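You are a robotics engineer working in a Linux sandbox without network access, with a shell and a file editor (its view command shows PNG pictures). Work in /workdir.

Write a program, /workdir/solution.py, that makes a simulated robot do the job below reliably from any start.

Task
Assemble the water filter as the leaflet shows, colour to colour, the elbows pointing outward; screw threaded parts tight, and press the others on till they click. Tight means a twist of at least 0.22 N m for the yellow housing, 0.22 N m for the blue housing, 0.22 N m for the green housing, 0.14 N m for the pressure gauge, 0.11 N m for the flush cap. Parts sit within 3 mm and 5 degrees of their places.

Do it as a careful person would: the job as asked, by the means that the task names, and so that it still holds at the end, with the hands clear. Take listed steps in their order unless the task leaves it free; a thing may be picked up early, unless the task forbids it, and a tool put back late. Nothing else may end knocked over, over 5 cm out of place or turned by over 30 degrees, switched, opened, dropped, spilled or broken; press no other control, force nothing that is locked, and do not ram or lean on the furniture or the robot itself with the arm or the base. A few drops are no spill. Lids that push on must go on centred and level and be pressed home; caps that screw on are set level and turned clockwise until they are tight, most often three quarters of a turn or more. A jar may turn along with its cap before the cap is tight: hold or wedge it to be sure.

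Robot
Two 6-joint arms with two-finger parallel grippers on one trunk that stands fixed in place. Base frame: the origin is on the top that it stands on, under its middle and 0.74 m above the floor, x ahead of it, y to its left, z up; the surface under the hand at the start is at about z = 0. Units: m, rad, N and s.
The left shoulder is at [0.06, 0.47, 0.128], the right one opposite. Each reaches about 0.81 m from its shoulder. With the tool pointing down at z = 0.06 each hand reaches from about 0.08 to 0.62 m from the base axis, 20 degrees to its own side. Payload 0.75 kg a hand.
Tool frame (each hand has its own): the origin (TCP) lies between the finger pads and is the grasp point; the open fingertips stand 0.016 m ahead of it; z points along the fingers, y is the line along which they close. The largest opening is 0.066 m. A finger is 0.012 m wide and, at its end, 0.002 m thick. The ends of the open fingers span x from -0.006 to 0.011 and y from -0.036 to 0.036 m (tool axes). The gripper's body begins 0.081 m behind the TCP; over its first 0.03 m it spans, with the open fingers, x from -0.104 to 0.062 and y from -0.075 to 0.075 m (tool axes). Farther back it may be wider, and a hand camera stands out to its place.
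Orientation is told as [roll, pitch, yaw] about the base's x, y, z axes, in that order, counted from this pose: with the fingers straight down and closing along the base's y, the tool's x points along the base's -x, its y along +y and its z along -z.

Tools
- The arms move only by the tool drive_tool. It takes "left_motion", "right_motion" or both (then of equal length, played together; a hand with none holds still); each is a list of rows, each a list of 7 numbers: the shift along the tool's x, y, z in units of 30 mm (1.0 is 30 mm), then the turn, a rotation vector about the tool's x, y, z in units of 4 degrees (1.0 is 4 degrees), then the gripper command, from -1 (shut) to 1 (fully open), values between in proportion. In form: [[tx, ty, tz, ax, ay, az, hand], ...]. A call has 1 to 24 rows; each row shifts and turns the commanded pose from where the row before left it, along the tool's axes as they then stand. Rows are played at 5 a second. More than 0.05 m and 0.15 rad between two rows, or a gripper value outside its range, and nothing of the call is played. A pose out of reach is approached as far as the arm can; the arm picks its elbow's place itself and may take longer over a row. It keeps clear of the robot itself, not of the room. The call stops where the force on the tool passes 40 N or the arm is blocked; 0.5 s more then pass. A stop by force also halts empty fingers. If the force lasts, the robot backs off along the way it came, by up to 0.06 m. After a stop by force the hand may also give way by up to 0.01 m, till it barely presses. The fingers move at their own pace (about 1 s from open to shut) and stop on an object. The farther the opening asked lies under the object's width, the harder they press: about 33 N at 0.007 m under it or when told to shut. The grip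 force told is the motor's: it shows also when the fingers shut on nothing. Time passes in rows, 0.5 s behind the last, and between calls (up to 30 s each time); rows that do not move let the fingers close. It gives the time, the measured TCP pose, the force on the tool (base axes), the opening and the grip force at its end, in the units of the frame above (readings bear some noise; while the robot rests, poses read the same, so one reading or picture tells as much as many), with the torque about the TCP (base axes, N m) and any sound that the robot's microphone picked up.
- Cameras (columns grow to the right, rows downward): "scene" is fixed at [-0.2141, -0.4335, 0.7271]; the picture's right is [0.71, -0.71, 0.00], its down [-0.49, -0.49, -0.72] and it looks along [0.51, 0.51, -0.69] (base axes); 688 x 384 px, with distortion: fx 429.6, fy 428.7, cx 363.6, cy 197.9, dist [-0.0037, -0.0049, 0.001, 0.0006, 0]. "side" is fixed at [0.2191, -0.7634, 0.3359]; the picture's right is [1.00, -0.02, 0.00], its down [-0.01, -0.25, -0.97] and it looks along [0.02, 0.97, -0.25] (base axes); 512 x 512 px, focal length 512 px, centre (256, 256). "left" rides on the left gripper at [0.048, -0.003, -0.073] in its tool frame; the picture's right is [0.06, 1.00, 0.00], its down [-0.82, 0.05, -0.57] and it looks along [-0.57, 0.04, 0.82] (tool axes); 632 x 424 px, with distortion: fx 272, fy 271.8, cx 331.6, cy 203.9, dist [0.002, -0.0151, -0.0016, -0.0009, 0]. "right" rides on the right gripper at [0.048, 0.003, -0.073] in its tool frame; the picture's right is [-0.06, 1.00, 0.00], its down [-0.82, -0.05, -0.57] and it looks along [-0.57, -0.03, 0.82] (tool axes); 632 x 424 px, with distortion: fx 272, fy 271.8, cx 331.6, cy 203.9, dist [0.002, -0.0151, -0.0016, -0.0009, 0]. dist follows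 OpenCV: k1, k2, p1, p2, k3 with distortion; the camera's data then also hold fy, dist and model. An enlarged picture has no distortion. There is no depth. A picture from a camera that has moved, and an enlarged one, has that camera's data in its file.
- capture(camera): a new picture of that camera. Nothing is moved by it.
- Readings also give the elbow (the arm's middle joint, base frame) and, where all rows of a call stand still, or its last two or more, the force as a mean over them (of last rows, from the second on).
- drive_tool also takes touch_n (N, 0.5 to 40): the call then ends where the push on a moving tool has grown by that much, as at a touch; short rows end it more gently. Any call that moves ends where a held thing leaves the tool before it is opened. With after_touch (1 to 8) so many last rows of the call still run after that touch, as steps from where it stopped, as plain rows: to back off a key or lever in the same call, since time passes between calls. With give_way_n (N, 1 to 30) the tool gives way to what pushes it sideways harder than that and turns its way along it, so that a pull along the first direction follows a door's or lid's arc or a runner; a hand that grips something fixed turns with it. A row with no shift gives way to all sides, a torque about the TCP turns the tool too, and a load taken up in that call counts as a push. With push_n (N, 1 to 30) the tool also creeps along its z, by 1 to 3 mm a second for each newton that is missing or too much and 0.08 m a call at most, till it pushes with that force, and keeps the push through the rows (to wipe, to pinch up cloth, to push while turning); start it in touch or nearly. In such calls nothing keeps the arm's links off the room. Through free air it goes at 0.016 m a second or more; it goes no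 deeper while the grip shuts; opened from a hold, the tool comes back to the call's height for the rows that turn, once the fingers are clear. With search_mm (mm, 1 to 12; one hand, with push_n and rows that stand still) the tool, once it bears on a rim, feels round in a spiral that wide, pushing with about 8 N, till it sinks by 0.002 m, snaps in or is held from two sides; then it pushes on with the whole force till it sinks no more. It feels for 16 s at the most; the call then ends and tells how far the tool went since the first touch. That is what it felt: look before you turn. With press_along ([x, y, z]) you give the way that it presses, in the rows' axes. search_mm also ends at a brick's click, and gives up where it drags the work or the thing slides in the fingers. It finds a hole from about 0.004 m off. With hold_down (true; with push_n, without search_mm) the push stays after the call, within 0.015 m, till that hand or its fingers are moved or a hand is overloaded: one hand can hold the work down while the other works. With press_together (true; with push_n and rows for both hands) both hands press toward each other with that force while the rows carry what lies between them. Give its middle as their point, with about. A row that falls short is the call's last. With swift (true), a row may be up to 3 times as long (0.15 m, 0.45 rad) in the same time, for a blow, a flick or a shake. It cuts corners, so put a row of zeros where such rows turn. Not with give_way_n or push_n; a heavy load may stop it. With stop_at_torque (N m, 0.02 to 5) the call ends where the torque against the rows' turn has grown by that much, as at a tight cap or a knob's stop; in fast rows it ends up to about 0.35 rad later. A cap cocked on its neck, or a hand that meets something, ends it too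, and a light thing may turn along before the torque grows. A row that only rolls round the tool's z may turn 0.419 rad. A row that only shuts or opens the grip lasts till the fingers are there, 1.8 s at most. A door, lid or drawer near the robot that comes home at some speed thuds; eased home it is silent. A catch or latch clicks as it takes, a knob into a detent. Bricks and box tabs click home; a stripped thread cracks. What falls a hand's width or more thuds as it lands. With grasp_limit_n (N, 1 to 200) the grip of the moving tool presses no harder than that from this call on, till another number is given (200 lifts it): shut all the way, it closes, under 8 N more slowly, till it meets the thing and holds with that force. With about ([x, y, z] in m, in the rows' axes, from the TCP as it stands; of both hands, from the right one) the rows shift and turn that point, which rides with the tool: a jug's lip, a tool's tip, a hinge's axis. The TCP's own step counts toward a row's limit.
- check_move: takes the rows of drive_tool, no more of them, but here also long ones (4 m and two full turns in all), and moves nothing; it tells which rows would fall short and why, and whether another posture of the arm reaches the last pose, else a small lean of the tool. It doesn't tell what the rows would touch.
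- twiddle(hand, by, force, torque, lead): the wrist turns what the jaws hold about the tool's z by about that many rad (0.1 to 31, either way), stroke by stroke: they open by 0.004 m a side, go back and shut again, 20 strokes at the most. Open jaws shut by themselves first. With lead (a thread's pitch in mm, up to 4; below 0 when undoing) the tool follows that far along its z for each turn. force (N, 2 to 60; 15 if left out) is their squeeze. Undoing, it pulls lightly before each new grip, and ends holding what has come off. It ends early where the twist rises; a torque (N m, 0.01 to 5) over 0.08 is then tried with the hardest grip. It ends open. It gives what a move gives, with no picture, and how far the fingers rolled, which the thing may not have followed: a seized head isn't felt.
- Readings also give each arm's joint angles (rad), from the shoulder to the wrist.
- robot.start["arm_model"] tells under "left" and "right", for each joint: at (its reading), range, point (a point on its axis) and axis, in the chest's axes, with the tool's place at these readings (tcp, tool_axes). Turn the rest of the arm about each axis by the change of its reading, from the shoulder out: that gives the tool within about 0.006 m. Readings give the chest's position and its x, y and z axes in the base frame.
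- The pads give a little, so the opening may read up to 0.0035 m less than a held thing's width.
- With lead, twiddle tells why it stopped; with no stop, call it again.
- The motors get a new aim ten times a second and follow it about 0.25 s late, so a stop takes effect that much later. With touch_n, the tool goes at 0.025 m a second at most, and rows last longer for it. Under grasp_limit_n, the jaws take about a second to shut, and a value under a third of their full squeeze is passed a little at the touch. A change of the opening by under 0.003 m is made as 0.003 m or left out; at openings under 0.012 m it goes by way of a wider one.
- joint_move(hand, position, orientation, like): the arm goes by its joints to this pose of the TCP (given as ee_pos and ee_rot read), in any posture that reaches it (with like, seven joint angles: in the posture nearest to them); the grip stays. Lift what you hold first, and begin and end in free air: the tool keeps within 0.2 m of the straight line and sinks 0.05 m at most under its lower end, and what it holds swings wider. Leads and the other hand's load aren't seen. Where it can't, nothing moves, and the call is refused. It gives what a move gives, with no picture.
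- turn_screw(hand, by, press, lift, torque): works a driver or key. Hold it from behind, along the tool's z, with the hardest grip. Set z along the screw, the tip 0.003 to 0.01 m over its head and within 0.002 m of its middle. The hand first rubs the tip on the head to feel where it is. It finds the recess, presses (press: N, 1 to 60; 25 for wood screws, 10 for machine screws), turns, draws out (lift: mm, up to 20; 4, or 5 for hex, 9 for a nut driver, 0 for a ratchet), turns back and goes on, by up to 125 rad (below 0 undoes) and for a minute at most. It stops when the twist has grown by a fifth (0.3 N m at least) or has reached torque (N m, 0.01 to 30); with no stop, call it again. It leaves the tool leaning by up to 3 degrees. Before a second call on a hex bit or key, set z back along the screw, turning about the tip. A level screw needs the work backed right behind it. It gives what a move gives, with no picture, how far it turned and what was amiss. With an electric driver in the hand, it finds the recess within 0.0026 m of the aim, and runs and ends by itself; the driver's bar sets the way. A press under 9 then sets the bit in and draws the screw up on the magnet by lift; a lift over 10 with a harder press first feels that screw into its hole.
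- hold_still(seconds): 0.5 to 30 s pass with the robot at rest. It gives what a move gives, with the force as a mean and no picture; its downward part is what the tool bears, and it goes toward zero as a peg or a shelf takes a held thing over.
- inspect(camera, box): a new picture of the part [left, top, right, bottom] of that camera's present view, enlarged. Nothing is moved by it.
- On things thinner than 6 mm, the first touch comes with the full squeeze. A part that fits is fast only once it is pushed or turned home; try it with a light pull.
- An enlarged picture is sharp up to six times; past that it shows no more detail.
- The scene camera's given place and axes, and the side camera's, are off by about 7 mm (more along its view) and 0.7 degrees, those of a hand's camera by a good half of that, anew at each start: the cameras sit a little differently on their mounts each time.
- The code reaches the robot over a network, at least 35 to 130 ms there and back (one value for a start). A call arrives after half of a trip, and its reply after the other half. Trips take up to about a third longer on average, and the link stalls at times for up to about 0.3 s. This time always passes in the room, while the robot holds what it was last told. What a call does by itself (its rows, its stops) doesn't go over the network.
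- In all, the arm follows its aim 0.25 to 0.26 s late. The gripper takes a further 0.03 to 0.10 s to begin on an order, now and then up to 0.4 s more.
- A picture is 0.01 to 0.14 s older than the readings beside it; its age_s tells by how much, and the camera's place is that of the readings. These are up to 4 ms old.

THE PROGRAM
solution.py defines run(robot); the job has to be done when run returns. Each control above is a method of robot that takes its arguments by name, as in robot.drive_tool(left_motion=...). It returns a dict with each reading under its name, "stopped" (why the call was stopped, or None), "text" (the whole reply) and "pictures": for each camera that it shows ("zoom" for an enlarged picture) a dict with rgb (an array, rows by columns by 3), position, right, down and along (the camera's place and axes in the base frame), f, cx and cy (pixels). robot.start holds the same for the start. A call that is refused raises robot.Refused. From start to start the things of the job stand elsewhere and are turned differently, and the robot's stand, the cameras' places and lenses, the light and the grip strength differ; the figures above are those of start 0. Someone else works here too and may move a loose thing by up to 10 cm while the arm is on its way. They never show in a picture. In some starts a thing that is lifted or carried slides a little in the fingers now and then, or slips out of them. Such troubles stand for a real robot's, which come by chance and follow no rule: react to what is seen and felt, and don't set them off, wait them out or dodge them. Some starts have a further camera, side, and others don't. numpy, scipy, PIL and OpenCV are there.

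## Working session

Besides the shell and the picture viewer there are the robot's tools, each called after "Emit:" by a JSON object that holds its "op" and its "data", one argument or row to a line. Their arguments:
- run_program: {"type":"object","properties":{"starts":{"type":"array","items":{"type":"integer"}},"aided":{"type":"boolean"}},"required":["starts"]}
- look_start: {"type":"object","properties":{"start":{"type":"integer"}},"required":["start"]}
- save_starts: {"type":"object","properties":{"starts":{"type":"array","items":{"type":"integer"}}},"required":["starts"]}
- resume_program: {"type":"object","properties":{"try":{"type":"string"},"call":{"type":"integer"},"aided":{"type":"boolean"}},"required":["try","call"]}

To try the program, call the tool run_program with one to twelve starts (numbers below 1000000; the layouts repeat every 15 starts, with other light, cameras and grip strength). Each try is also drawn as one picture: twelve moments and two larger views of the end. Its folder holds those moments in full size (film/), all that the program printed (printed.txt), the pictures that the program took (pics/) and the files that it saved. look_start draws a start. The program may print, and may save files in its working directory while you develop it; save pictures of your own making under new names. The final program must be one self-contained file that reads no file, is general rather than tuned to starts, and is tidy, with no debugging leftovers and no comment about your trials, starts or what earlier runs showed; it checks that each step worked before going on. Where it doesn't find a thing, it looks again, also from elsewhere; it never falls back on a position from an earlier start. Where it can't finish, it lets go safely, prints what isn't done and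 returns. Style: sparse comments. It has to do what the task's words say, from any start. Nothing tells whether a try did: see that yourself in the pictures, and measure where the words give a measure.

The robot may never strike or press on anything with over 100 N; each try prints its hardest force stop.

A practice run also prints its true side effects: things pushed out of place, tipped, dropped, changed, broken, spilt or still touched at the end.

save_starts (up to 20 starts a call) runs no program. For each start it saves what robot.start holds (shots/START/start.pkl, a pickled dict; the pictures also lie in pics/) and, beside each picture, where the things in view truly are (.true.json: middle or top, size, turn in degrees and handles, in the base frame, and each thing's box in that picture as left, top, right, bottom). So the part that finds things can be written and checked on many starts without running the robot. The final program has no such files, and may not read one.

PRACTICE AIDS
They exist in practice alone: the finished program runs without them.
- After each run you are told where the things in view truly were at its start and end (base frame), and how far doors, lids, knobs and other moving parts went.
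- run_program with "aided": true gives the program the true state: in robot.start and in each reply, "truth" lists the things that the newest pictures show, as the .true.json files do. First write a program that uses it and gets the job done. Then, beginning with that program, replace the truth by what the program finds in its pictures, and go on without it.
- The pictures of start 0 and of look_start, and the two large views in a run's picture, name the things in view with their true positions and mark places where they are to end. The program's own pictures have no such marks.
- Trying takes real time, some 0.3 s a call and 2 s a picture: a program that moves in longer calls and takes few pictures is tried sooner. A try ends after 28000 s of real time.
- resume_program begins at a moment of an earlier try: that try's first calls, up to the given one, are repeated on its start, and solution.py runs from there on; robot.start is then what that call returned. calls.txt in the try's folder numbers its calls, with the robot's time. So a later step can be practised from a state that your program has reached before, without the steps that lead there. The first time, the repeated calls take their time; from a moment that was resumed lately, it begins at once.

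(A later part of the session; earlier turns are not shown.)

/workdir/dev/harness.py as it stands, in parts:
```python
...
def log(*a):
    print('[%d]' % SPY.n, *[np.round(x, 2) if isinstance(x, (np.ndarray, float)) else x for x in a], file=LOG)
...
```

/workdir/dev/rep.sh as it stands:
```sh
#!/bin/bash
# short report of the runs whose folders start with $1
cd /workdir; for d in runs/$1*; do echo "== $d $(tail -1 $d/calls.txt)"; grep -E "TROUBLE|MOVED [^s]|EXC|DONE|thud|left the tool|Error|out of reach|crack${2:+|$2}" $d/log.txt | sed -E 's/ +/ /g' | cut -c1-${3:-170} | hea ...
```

Emit:
{"op": "run_program", "data": {
  "starts": [19,20,21,22,23,24,25,26],
  "aided": true
}}

```text
start 19: the program ran to its end; ended at 1556 s after 982 calls; force stops 0; side effects: none; picture: runs/050_start19/film.png
truly, at the start (base frame, m): seal ring middle [0.445, 0.124, 0.029], turned -93.0 degrees; seal ring middle [0.44, 0.036, 0.029], turned -93.0 degrees; seal ring middle [0.436, -0.052, 0.029], turned -93.0 degrees; yellow cartridge middle [0.516, 0.308, 0.05], turned -56.0 degrees; yellow housing middle [0.413, -0.29, 0.063], turned -59.0 degrees; vent cap middle [0.178, -0.155, 0.009], turned -88.0 degrees; blue cartridge middle [0.382, 0.419, 0.05], turned -112.0 degrees; blue housing middle [0.435, -0.158, 0.063], turned -64.0 degrees; vent cap middle [0.207, -0.216, 0.009], turned -75.0 degrees; green cartridge middle [0.403, 0.246, 0.05], turned -118.0 degrees; green housing middle [0.311, -0.192, 0.063], turned -85.0 degrees; vent cap middle [0.149, -0.273, 0.009], turned -57.0 degrees; orange elbow middle [0.337, 0.238, 0.019], turned 174.0 degrees; teal elbow middle [0.273, 0.341, 0.019], turned -7.0 degrees; tap grip middle [0.209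, 0.29, 0.015], turned 27.0 degrees; pressure gauge middle [0.144, 0.337, 0.016], turned -117.0 degrees
truly, at the end (base frame, m): seal ring middle [0.312, 0.133, 0.038], turned -138.0 degrees; seal ring middle [0.312, 0.04, 0.038], turned -156.0 degrees; seal ring middle [0.311, -0.052, 0.038], turned -32.0 degrees; yellow cartridge middle [0.312, 0.132, 0.086], turned -87.0 degrees; yellow housing middle [0.312, 0.132, 0.103], turned 157.0 degrees; vent cap middle [0.312, 0.132, 0.165], turned -72.0 degrees; blue cartridge middle [0.312, 0.04, 0.086], turned -159.0 degrees; blue housing middle [0.312, 0.04, 0.103], turned 147.0 degrees; vent cap middle [0.312, 0.04, 0.164], turned -76.0 degrees; green cartridge middle [0.311, -0.052, 0.086], turned -177.0 degrees; green housing middle [0.311, -0.052, 0.103], turned 79.0 degrees; vent cap middle [0.311, -0.052, 0.165], turned -55.0 degrees; orange elbow middle [0.24, 0.17, 0.055], turned -90.0 degrees; teal elbow middle [0.239, -0.09, 0.055], turned -91.0 degrees; tap grip middle [0.24, 0.102, 0.051], turned 90.0 degrees; pressure gauge middle [0.24, 0.04, 0.052], turned 125.0 degrees
The filter is assembled.

start 20: the program ran to its end; ended at 1587 s after 1019 calls; force stops 0; side effects: none; picture: runs/050_start20/film.png
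truly, at the start (base frame, m): seal ring middle [0.415, 0.117, 0.029], turned -88.0 degrees; seal ring middle [0.417, 0.029, 0.029], turned -88.0 degrees; seal ring middle [0.42, -0.059, 0.029], turned -88.0 degrees; yellow cartridge middle [0.425, 0.337, 0.05], turned -86.0 degrees; yellow housing middle [0.499, -0.182, 0.063], turned -95.0 degrees; vent cap middle [0.139, -0.113, 0.009], turned -117.0 degrees; blue cartridge middle [0.31, 0.397, 0.05], turned -74.0 degrees; blue housing middle [0.41, -0.219, 0.063], turned -107.0 degrees; vent cap middle [0.324, -0.239, 0.009], turned -59.0 degrees; green cartridge middle [0.421, 0.244, 0.05], turned -66.0 degrees; green housing middle [0.313, -0.175, 0.063], turned -112.0 degrees; vent cap middle [0.181, -0.253, 0.009], turned -55.0 degrees; orange elbow middle [0.316, 0.299, 0.019], turned -176.0 degrees; teal elbow middle [0.199, 0.328, 0.019], turned 18.0 degrees; tap grip middle [0.344, 0.241, 0.015], turned 7.0 degrees; pressure gauge middle [0.158, 0.221, 0.016], turned -63.0 degrees
truly, at the end (base frame, m): seal ring middle [0.312, 0.132, 0.038], turned -154.0 degrees; seal ring middle [0.312, 0.04, 0.038], turned -159.0 degrees; seal ring middle [0.312, -0.052, 0.038], turned -26.0 degrees; yellow cartridge middle [0.312, 0.132, 0.087], turned -131.0 degrees; yellow housing middle [0.312, 0.132, 0.103], turned 121.0 degrees; vent cap middle [0.312, 0.132, 0.165], turned -85.0 degrees; blue cartridge middle [0.312, 0.04, 0.086], turned -117.0 degrees; blue housing middle [0.312, 0.04, 0.103], turned 97.0 degrees; vent cap middle [0.312, 0.04, 0.165], turned -49.0 degrees; green cartridge middle [0.312, -0.052, 0.086], turned -125.0 degrees; green housing middle [0.312, -0.052, 0.103], turned 52.0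 degrees; vent cap middle [0.312, -0.052, 0.165], turned -54.0 degrees; orange elbow middle [0.24, 0.17, 0.055], turned -90.0 degrees; teal elbow middle [0.239, -0.09, 0.055], turned -91.0 degrees; tap grip middle [0.24, 0.102, 0.051], turned -89.0 degrees; pressure gauge middle [0.24, 0.04, 0.052], turned 53.0 degrees
tap grip: the fingers missed it
The filter is assembled.

start 21: the program ran to its end; ended at 1568 s after 1053 calls; force stops 1, the hardest at 40 N; side effects: none; picture: runs/050_start21/film.png
truly, at the start (base frame, m): seal ring middle [0.422, 0.154, 0.029], turned -77.0 degrees; seal ring middle [0.442, 0.068, 0.029], turned -77.0 degrees; seal ring middle [0.461, -0.018, 0.029], turned -77.0 degrees; yellow cartridge middle [0.403, 0.361, 0.05], turned -109.0 degrees; yellow housing middle [0.545, -0.158, 0.063], turned -74.0 degrees; vent cap middle [0.154, -0.083, 0.009], turned -65.0 degrees; blue cartridge middle [0.264, 0.342, 0.05], turned -124.0 degrees; blue housing middle [0.454, -0.214, 0.063], turned -113.0 degrees; vent cap middle [0.368, -0.246, 0.009], turned -98.0 degrees; green cartridge middle [0.484, 0.233, 0.05], turned -83.0 degrees; green housing middle [0.337, -0.183, 0.063], turned -62.0 degrees; vent cap middle [0.24, -0.167, 0.009], turned -70.0 degrees; orange elbow middle [0.307, 0.28, 0.019], turned -157.0 degrees; teal elbow middle [0.413, 0.257, 0.019], turned 25.0 degrees; tap grip middle [0.16, 0.16, 0.015], turned 11.0 degrees; pressure gauge middle [0.131, 0.238, 0.016], turned -120.0 degrees
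truly, at the end (base frame, m): seal ring middle [0.313, 0.133, 0.038], turned -139.0 degrees; seal ring middle [0.312, 0.041, 0.038], turned -155.0 degrees; seal ring middle [0.312, -0.051, 0.038], turned -23.0 degrees; yellow cartridge middle [0.312, 0.132, 0.086], turned -154.0 degrees; yellow housing middle [0.312, 0.132, 0.103], turned 158.0 degrees; vent cap middle [0.312, 0.132, 0.165], turned -46.0 degrees; blue cartridge middle [0.312, 0.04, 0.086], turned -155.0 degrees; blue housing middle [0.312, 0.04, 0.103], turned 112.0 degrees; vent cap middle [0.312, -0.052, 0.165], turned -67.0 degrees; green cartridge middle [0.312, -0.052, 0.086], turned -158.0 degrees; green housing middle [0.312, -0.052, 0.103], turned 95.0 degrees; vent cap middle [0.312, 0.04, 0.165], turned -60.0 degrees; orange elbow middle [0.24, 0.171, 0.055], turned -88.0 degrees; teal elbow middle [0.24, -0.089, 0.055], turned -91.0 degrees; tap grip middle [0.24, 0.103, 0.051], turned 92.0 degrees; pressure gauge middle [0.24, 0.041, 0.052], turned -3.0 degrees
vent cap on the blue housing: it does not click
The filter is assembled.

start 22: the program ran to its end; ended at 1596 s after 1034 calls; force stops 0; side effects: none; picture: runs/050_start22/film.png
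truly, at the start (base frame, m): seal ring middle [0.442, 0.184, 0.029], turned -85.0 degrees; seal ring middle [0.449, 0.096, 0.029], turned -85.0 degrees; seal ring middle [0.456, 0.009, 0.029], turned -85.0 degrees; yellow cartridge middle [0.384, 0.266, 0.05], turned -100.0 degrees; yellow housing middle [0.409, -0.278, 0.063], turned -113.0 degrees; vent cap middle [0.161, -0.107, 0.009], turned -109.0 degrees; blue cartridge middle [0.501, 0.378, 0.05], turned -117.0 degrees; blue housing middle [0.483, -0.098, 0.063], turned -79.0 degrees; vent cap middle [0.179, -0.238, 0.009], turned -94.0 degrees; green cartridge middle [0.456, 0.267, 0.05], turned -74.0 degrees; green housing middle [0.35, -0.172, 0.063], turned -111.0 degrees; vent cap middle [0.304, -0.31, 0.009], turned -127.0 degrees; orange elbow middle [0.32, 0.277, 0.019], turned 165.0 degrees; teal elbow middle [0.324, 0.355, 0.019], turned -9.0 degrees; tap grip middle [0.218, 0.266, 0.015], turned 10.0 degrees; pressure gauge middle [0.106, 0.29, 0.016], turned -117.0 degrees
truly, at the end (base frame, m): seal ring middle [0.312, 0.131, 0.038], turned -144.0 degrees; seal ring middle [0.31, -0.052, 0.038], turned -141.0 degrees; seal ring middle [0.312, 0.04, 0.038], turned -154.0 degrees; yellow cartridge middle [0.312, 0.132, 0.086], turned -141.0 degrees; yellow housing middle [0.312, 0.132, 0.103], turned 129.0 degrees; vent cap middle [0.312, 0.132, 0.165], turned -79.0 degrees; blue cartridge middle [0.312, 0.04, 0.086], turned -161.0 degrees; blue housing middle [0.312, 0.04, 0.103], turned 116.0 degrees; vent cap middle [0.312, 0.04, 0.165], turned -92.0 degrees; green cartridge middle [0.311, -0.052, 0.086], turned -123.0 degrees; green housing middle [0.311, -0.052, 0.103], turned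 57.0 degrees; vent cap middle [0.311, -0.052, 0.165], turned -96.0 degrees; orange elbow middle [0.24, 0.17, 0.055], turned -90.0 degrees; teal elbow middle [0.239, -0.09, 0.055], turned -91.0 degrees; tap grip middle [0.24, 0.102, 0.051], turned 91.0 degrees; pressure gauge middle [0.24, 0.04, 0.052], turned -31.0 degrees
seal ring on the yellow neck: the hand was stopped
The filter is assembled.

start 23: the program ran to its end; ended at 1570 s after 971 calls; force stops 0; side effects: none; picture: runs/050_start23/film.png
truly, at the start (base frame, m): seal ring middle [0.422, 0.083, 0.029], turned -94.0 degrees; seal ring middle [0.415, -0.005, 0.029], turned -94.0 degrees; seal ring middle [0.409, -0.092, 0.029], turned -94.0 degrees; yellow cartridge middle [0.39, 0.348, 0.05], turned -54.0 degrees; yellow housing middle [0.449, -0.277, 0.063], turned -111.0 degrees; vent cap middle [0.196, -0.196, 0.009], turned -91.0 degrees; blue cartridge middle [0.435, 0.418, 0.05], turned -114.0 degrees; blue housing middle [0.409, -0.193, 0.063], turned -79.0 degrees; vent cap middle [0.191, -0.155, 0.009], turned -111.0 degrees; green cartridge middle [0.444, 0.162, 0.05], turned -84.0 degrees; green housing middle [0.321, -0.217, 0.063], turned -85.0 degrees; vent cap middle [0.244, -0.198, 0.009], turned -75.0 degrees; orange elbow middle [0.324, 0.252, 0.019], turned -177.0 degrees; teal elbow middle [0.458, 0.253, 0.019], turned -23.0 degrees; tap grip middle [0.138, 0.156, 0.015], turned 24.0 degrees; pressure gauge middle [0.15, 0.347, 0.016], turned -99.0 degrees
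truly, at the end (base frame, m): seal ring middle [0.307, 0.132, 0.038], turned -154.0 degrees; seal ring middle [0.309, 0.041, 0.038], turned -152.0 degrees; seal ring middle [0.31, -0.051, 0.038], turned -33.0 degrees; yellow cartridge middle [0.307, 0.133, 0.086], turned -69.0 degrees; yellow housing middle [0.307, 0.133, 0.103], turned -128.0 degrees; vent cap middle [0.31, -0.051, 0.165], turned -91.0 degrees; blue cartridge middle [0.309, 0.041, 0.086], turned -173.0 degrees; blue housing middle [0.309, 0.041, 0.103], turned 138.0 degrees; vent cap middle [0.307, 0.133, 0.165], turned -56.0 degrees; green cartridge middle [0.31, -0.051, 0.086], turned -127.0 degrees; green housing middle [0.31, -0.051, 0.103], turned 78.0 degrees; vent cap middle [0.309, 0.041, 0.165], turned -46.0 degrees; orange elbow middle [0.234, 0.17, 0.055], turned -89.0 degrees; teal elbow middle [0.239, -0.09, 0.055], turned -90.0 degrees; tap grip middle [0.236, 0.102, 0.051], turned 91.0 degrees; flush cap middle [0.238, -0.022, 0.047], turned -69.0 degrees
The filter is assembled.

start 24: the program ran to its end; ended at 1759 s after 1388 calls; force stops 1, the hardest at 40 N; side effects: none; picture: runs/050_start24/film.png
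truly, at the start (base frame, m): seal ring middle [0.469, 0.162, 0.029], turned -97.0 degrees; seal ring middle [0.459, 0.074, 0.029], turned -97.0 degrees; seal ring middle [0.449, -0.013, 0.029], turned -97.0 degrees; yellow cartridge middle [0.433, 0.334, 0.05], turned -84.0 degrees; yellow housing middle [0.41, -0.27, 0.063], turned -71.0 degrees; vent cap middle [0.137, -0.116, 0.009], turned -97.0 degrees; blue cartridge middle [0.523, 0.296, 0.05], turned -95.0 degrees; blue housing middle [0.423, -0.12, 0.063], turned -73.0 degrees; vent cap middle [0.262, -0.245, 0.009], turned -114.0 degrees; green cartridge middle [0.402, 0.262, 0.05], turned -98.0 degrees; green housing middle [0.324, -0.21, 0.063], turned -106.0 degrees; vent cap middle [0.212, -0.286, 0.009], turned -60.0 degrees; orange elbow middle [0.331, 0.255, 0.019], turned -173.0 degrees; teal elbow middle [0.354, 0.352, 0.019], turned -14.0 degrees; tap grip middle [0.136, 0.164, 0.015], turned -12.0 degrees; pressure gauge middle [0.177, 0.255, 0.016], turned -67.0 degrees
truly, at the end (base frame, m): seal ring middle [0.312, -0.053, 0.038], turned -138.0 degrees; seal ring middle [0.311, 0.133, 0.038], turned -137.0 degrees; seal ring middle [0.311, 0.04, 0.038], turned -25.0 degrees; yellow cartridge middle [0.312, 0.132, 0.086], turned -114.0 degrees; yellow housing middle [0.312, 0.132, 0.103], turned 146.0 degrees; vent cap middle [0.312, 0.132, 0.165], turned -83.0 degrees; blue cartridge middle [0.312, 0.04, 0.086], turned -140.0 degrees; blue housing middle [0.312, 0.04, 0.103], turned 123.0 degrees; vent cap middle [0.312, 0.04, 0.165], turned -91.0 degrees; green cartridge middle [0.312, -0.052, 0.086], turned -156.0 degrees; green housing middle [0.312, -0.052, 0.103], turned 61.0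 degrees; vent cap middle [0.312, -0.052, 0.165], turned -47.0 degrees; orange elbow middle [0.24, 0.17, 0.055], turned -88.0 degrees; teal elbow middle [0.24, -0.09, 0.055], turned -91.0 degrees; tap grip middle [0.24, 0.102, 0.051], turned 92.0 degrees; pressure gauge middle [0.24, 0.04, 0.052], turned 60.0 degrees
vent cap on the blue housing: it does not click
pressure gauge: the hand was stopped
The filter is assembled.

start 25: the program ran to its end; ended at 1619 s after 1099 calls; force stops 0; side effects: none; picture: runs/050_start25/film.png
truly, at the start (base frame, m): seal ring middle [0.433, 0.15, 0.029], turned -97.0 degrees; seal ring middle [0.422, 0.063, 0.029], turned -97.0 degrees; seal ring middle [0.412, -0.025, 0.029], turned -97.0 degrees; yellow cartridge middle [0.464, 0.27, 0.05], turned -82.0 degrees; yellow housing middle [0.452, -0.29, 0.063], turned -73.0 degrees; vent cap middle [0.131, -0.096, 0.009], turned -127.0 degrees; blue cartridge middle [0.412, 0.405, 0.05], turned -122.0 degrees; blue housing middle [0.411, -0.2, 0.063], turned -108.0 degrees; vent cap middle [0.287, -0.232, 0.009], turned -113.0 degrees; green cartridge middle [0.387, 0.237, 0.05], turned -90.0 degrees; green housing middle [0.306, -0.173, 0.063], turned -83.0 degrees; vent cap middle [0.128, -0.303, 0.009], turned -87.0 degrees; orange elbow middle [0.32, 0.239, 0.019], turned -176.0 degrees; teal elbow middle [0.318, 0.344, 0.019], turned -19.0 degrees; tap grip middle [0.158, 0.273, 0.015], turned -27.0 degrees; pressure gauge middle [0.232, 0.326, 0.016], turned -91.0 degrees
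truly, at the end (base frame, m): seal ring middle [0.313, 0.131, 0.038], turned -140.0 degrees; seal ring middle [0.311, 0.039, 0.038], turned -158.0 degrees; seal ring middle [0.311, -0.053, 0.038], turned -25.0 degrees; yellow cartridge middle [0.312, 0.131, 0.086], turned -111.0 degrees; yellow housing middle [0.312, 0.131, 0.103], turned 145.0 degrees; vent cap middle [0.312, 0.131, 0.165], turned -98.0 degrees; blue cartridge middle [0.312, 0.039, 0.086], turned -165.0 degrees; blue housing middle [0.312, 0.039, 0.103], turned 103.0 degrees; vent cap middle [0.312, 0.039, 0.165], turned -97.0 degrees; green cartridge middle [0.312, -0.053, 0.086], turned -149.0 degrees; green housing middle [0.312, -0.053, 0.103], turned 111.0 degrees; vent cap middle [0.312, -0.053, 0.165], turned -57.0 degrees; orange elbow middle [0.24, 0.169, 0.055], turned -91.0 degrees; teal elbow middle [0.239, -0.091, 0.055], turned -89.0 degrees; tap grip middle [0.24, 0.101, 0.051], turned 90.0 degrees; pressure gauge middle [0.24, 0.039, 0.052], turned -145.0 degrees
flush cap: the hand was stopped
The filter is assembled.

start 26: the program ran to its end; ended at 1796 s after 1129 calls; force stops 0; side effects: none; picture: runs/050_start26/film.png
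truly, at the start (base frame, m): seal ring middle [0.417, 0.123, 0.029], turned -76.0 degrees; seal ring middle [0.438, 0.037, 0.029], turned -76.0 degrees; seal ring middle [0.459, -0.048, 0.029], turned -76.0 degrees; yellow cartridge middle [0.504, 0.203, 0.05], turned -103.0 degrees; yellow housing middle [0.51, -0.256, 0.063], turned -69.0 degrees; vent cap middle [0.297, -0.182, 0.009], turned -77.0 degrees; blue cartridge middle [0.48, 0.348, 0.05], turned -106.0 degrees; blue housing middle [0.463, -0.146, 0.063], turned -63.0 degrees; vent cap middle [0.289, -0.236, 0.009], turned -114.0 degrees; green cartridge middle [0.444, 0.224, 0.05], turned -72.0 degrees; green housing middle [0.37, -0.222, 0.063], turned -118.0 degrees; vent cap middle [0.204, -0.166, 0.009], turned -70.0 degrees; orange elbow middle [0.357, 0.248, 0.019], turned -151.0 degrees; teal elbow middle [0.376, 0.367, 0.019], turned 9.0 degrees; tap grip middle [0.218, 0.286, 0.015], turned -31.0 degrees; pressure gauge middle [0.111, 0.269, 0.016], turned -75.0 degrees
truly, at the end (base frame, m): seal ring middle [0.312, 0.132, 0.038], turned -136.0 degrees; seal ring middle [0.311, 0.04, 0.038], turned -145.0 degrees; seal ring middle [0.311, -0.052, 0.038], turned -34.0 degrees; yellow cartridge middle [0.311, 0.132, 0.086], turned -134.0 degrees; yellow housing middle [0.311, 0.132, 0.103], turned 159.0 degrees; vent cap middle [0.311, 0.132, 0.165], turned -32.0 degrees; blue cartridge middle [0.311, 0.04, 0.086], turned -151.0 degrees; blue housing middle [0.311, 0.04, 0.103], turned 157.0 degrees; vent cap middle [0.311, -0.052, 0.165], turned -99.0 degrees; green cartridge middle [0.311, -0.052, 0.086], turned -146.0 degrees; green housing middle [0.311, -0.052, 0.103], turned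 61.0 degrees; vent cap middle [0.311, 0.04, 0.165], turned -52.0 degrees; orange elbow middle [0.239, 0.17, 0.055], turned -90.0 degrees; teal elbow middle [0.239, -0.09, 0.055], turned -90.0 degrees; tap grip middle [0.239, 0.102, 0.051], turned 91.0 degrees; pressure gauge middle [0.239, 0.04, 0.052], turned 41.0 degrees
vent cap on the blue housing: it is not where it was
The filter is assembled.
```

```bash
cd /workdir; dev/rep.sh 050
```

```text
== runs/050_start19 982 1555.7 s drive_tool
[981] DONE 17
== runs/050_start20 1019 1586.6 s drive_tool
[822] TROUBLE tap grip the fingers missed it [([0.344, 0.24, 0.015], 21.0, 0)]
[1018] DONE 17
== runs/050_start21 1053 1568.4 s drive_tool
[501] TROUBLE vent cap on the blue housing it does not click [([0.312, 0.041, 0.166], -60.0, 0)]
[1052] DONE 17
== runs/050_start22 1034 1595.5 s drive_tool
[6] TROUBLE seal ring on the yellow neck the hand was stopped [([0.442, 0.184, 0.029], -85.0, 0), ([0.449, 0.096, 0.029], -85.0, 0), ([0.456, 0.009, 0.029], -85.0, 0)]
[1033] DONE 17
== runs/050_start23 971 1569.8 s drive_tool
[296] MOVED yellow cartridge [0.306, 0.135, 0.087] 1 by 6.71 hand 88.55
[296] MOVED blue cartridge [0.308, 0.043, 0.086] 0 by 5.0 hand 125.81
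[970] DONE 17
== runs/050_start24 1388 1759.1 s drive_tool
[771] TROUBLE vent cap on the blue housing it does not click [([0.312, 0.04, 0.166], -95.0, 0)]
[1050] drive_tool stopped in row 3 (left hand): the held thing left the tool; the commanded pose is now the measured one stopped in row 3 (left hand): the held thing left
[1051] TROUBLE pressure gauge the hand was stopped [([0.177, 0.254, 0.016], -72.0, 0)]
[1386] DONE 17
== runs/050_start25 1099 1619.0 s drive_tool
[584] MOVED pressure gauge [0.164, 0.329, 0.016] 0 by 68.07 hand 54.42
[734] drive_tool stopped in row 9 (right hand): the held thing left the tool; the commanded pose is now the measured one stopped in row 9 (right hand): the held thing lef
[735] TROUBLE flush cap the hand was stopped []
[1097] DONE 17
== runs/050_start26 1129 1795.5 s drive_tool
[609] MOVED vent cap [0.163, -0.139, 0.009] 0 by 49.09 hand 66.77
[610] TROUBLE vent cap on the blue housing it is not where it was [([0.162, -0.138, 0.009], -70.0, 0)]
[1128] DONE 17
```

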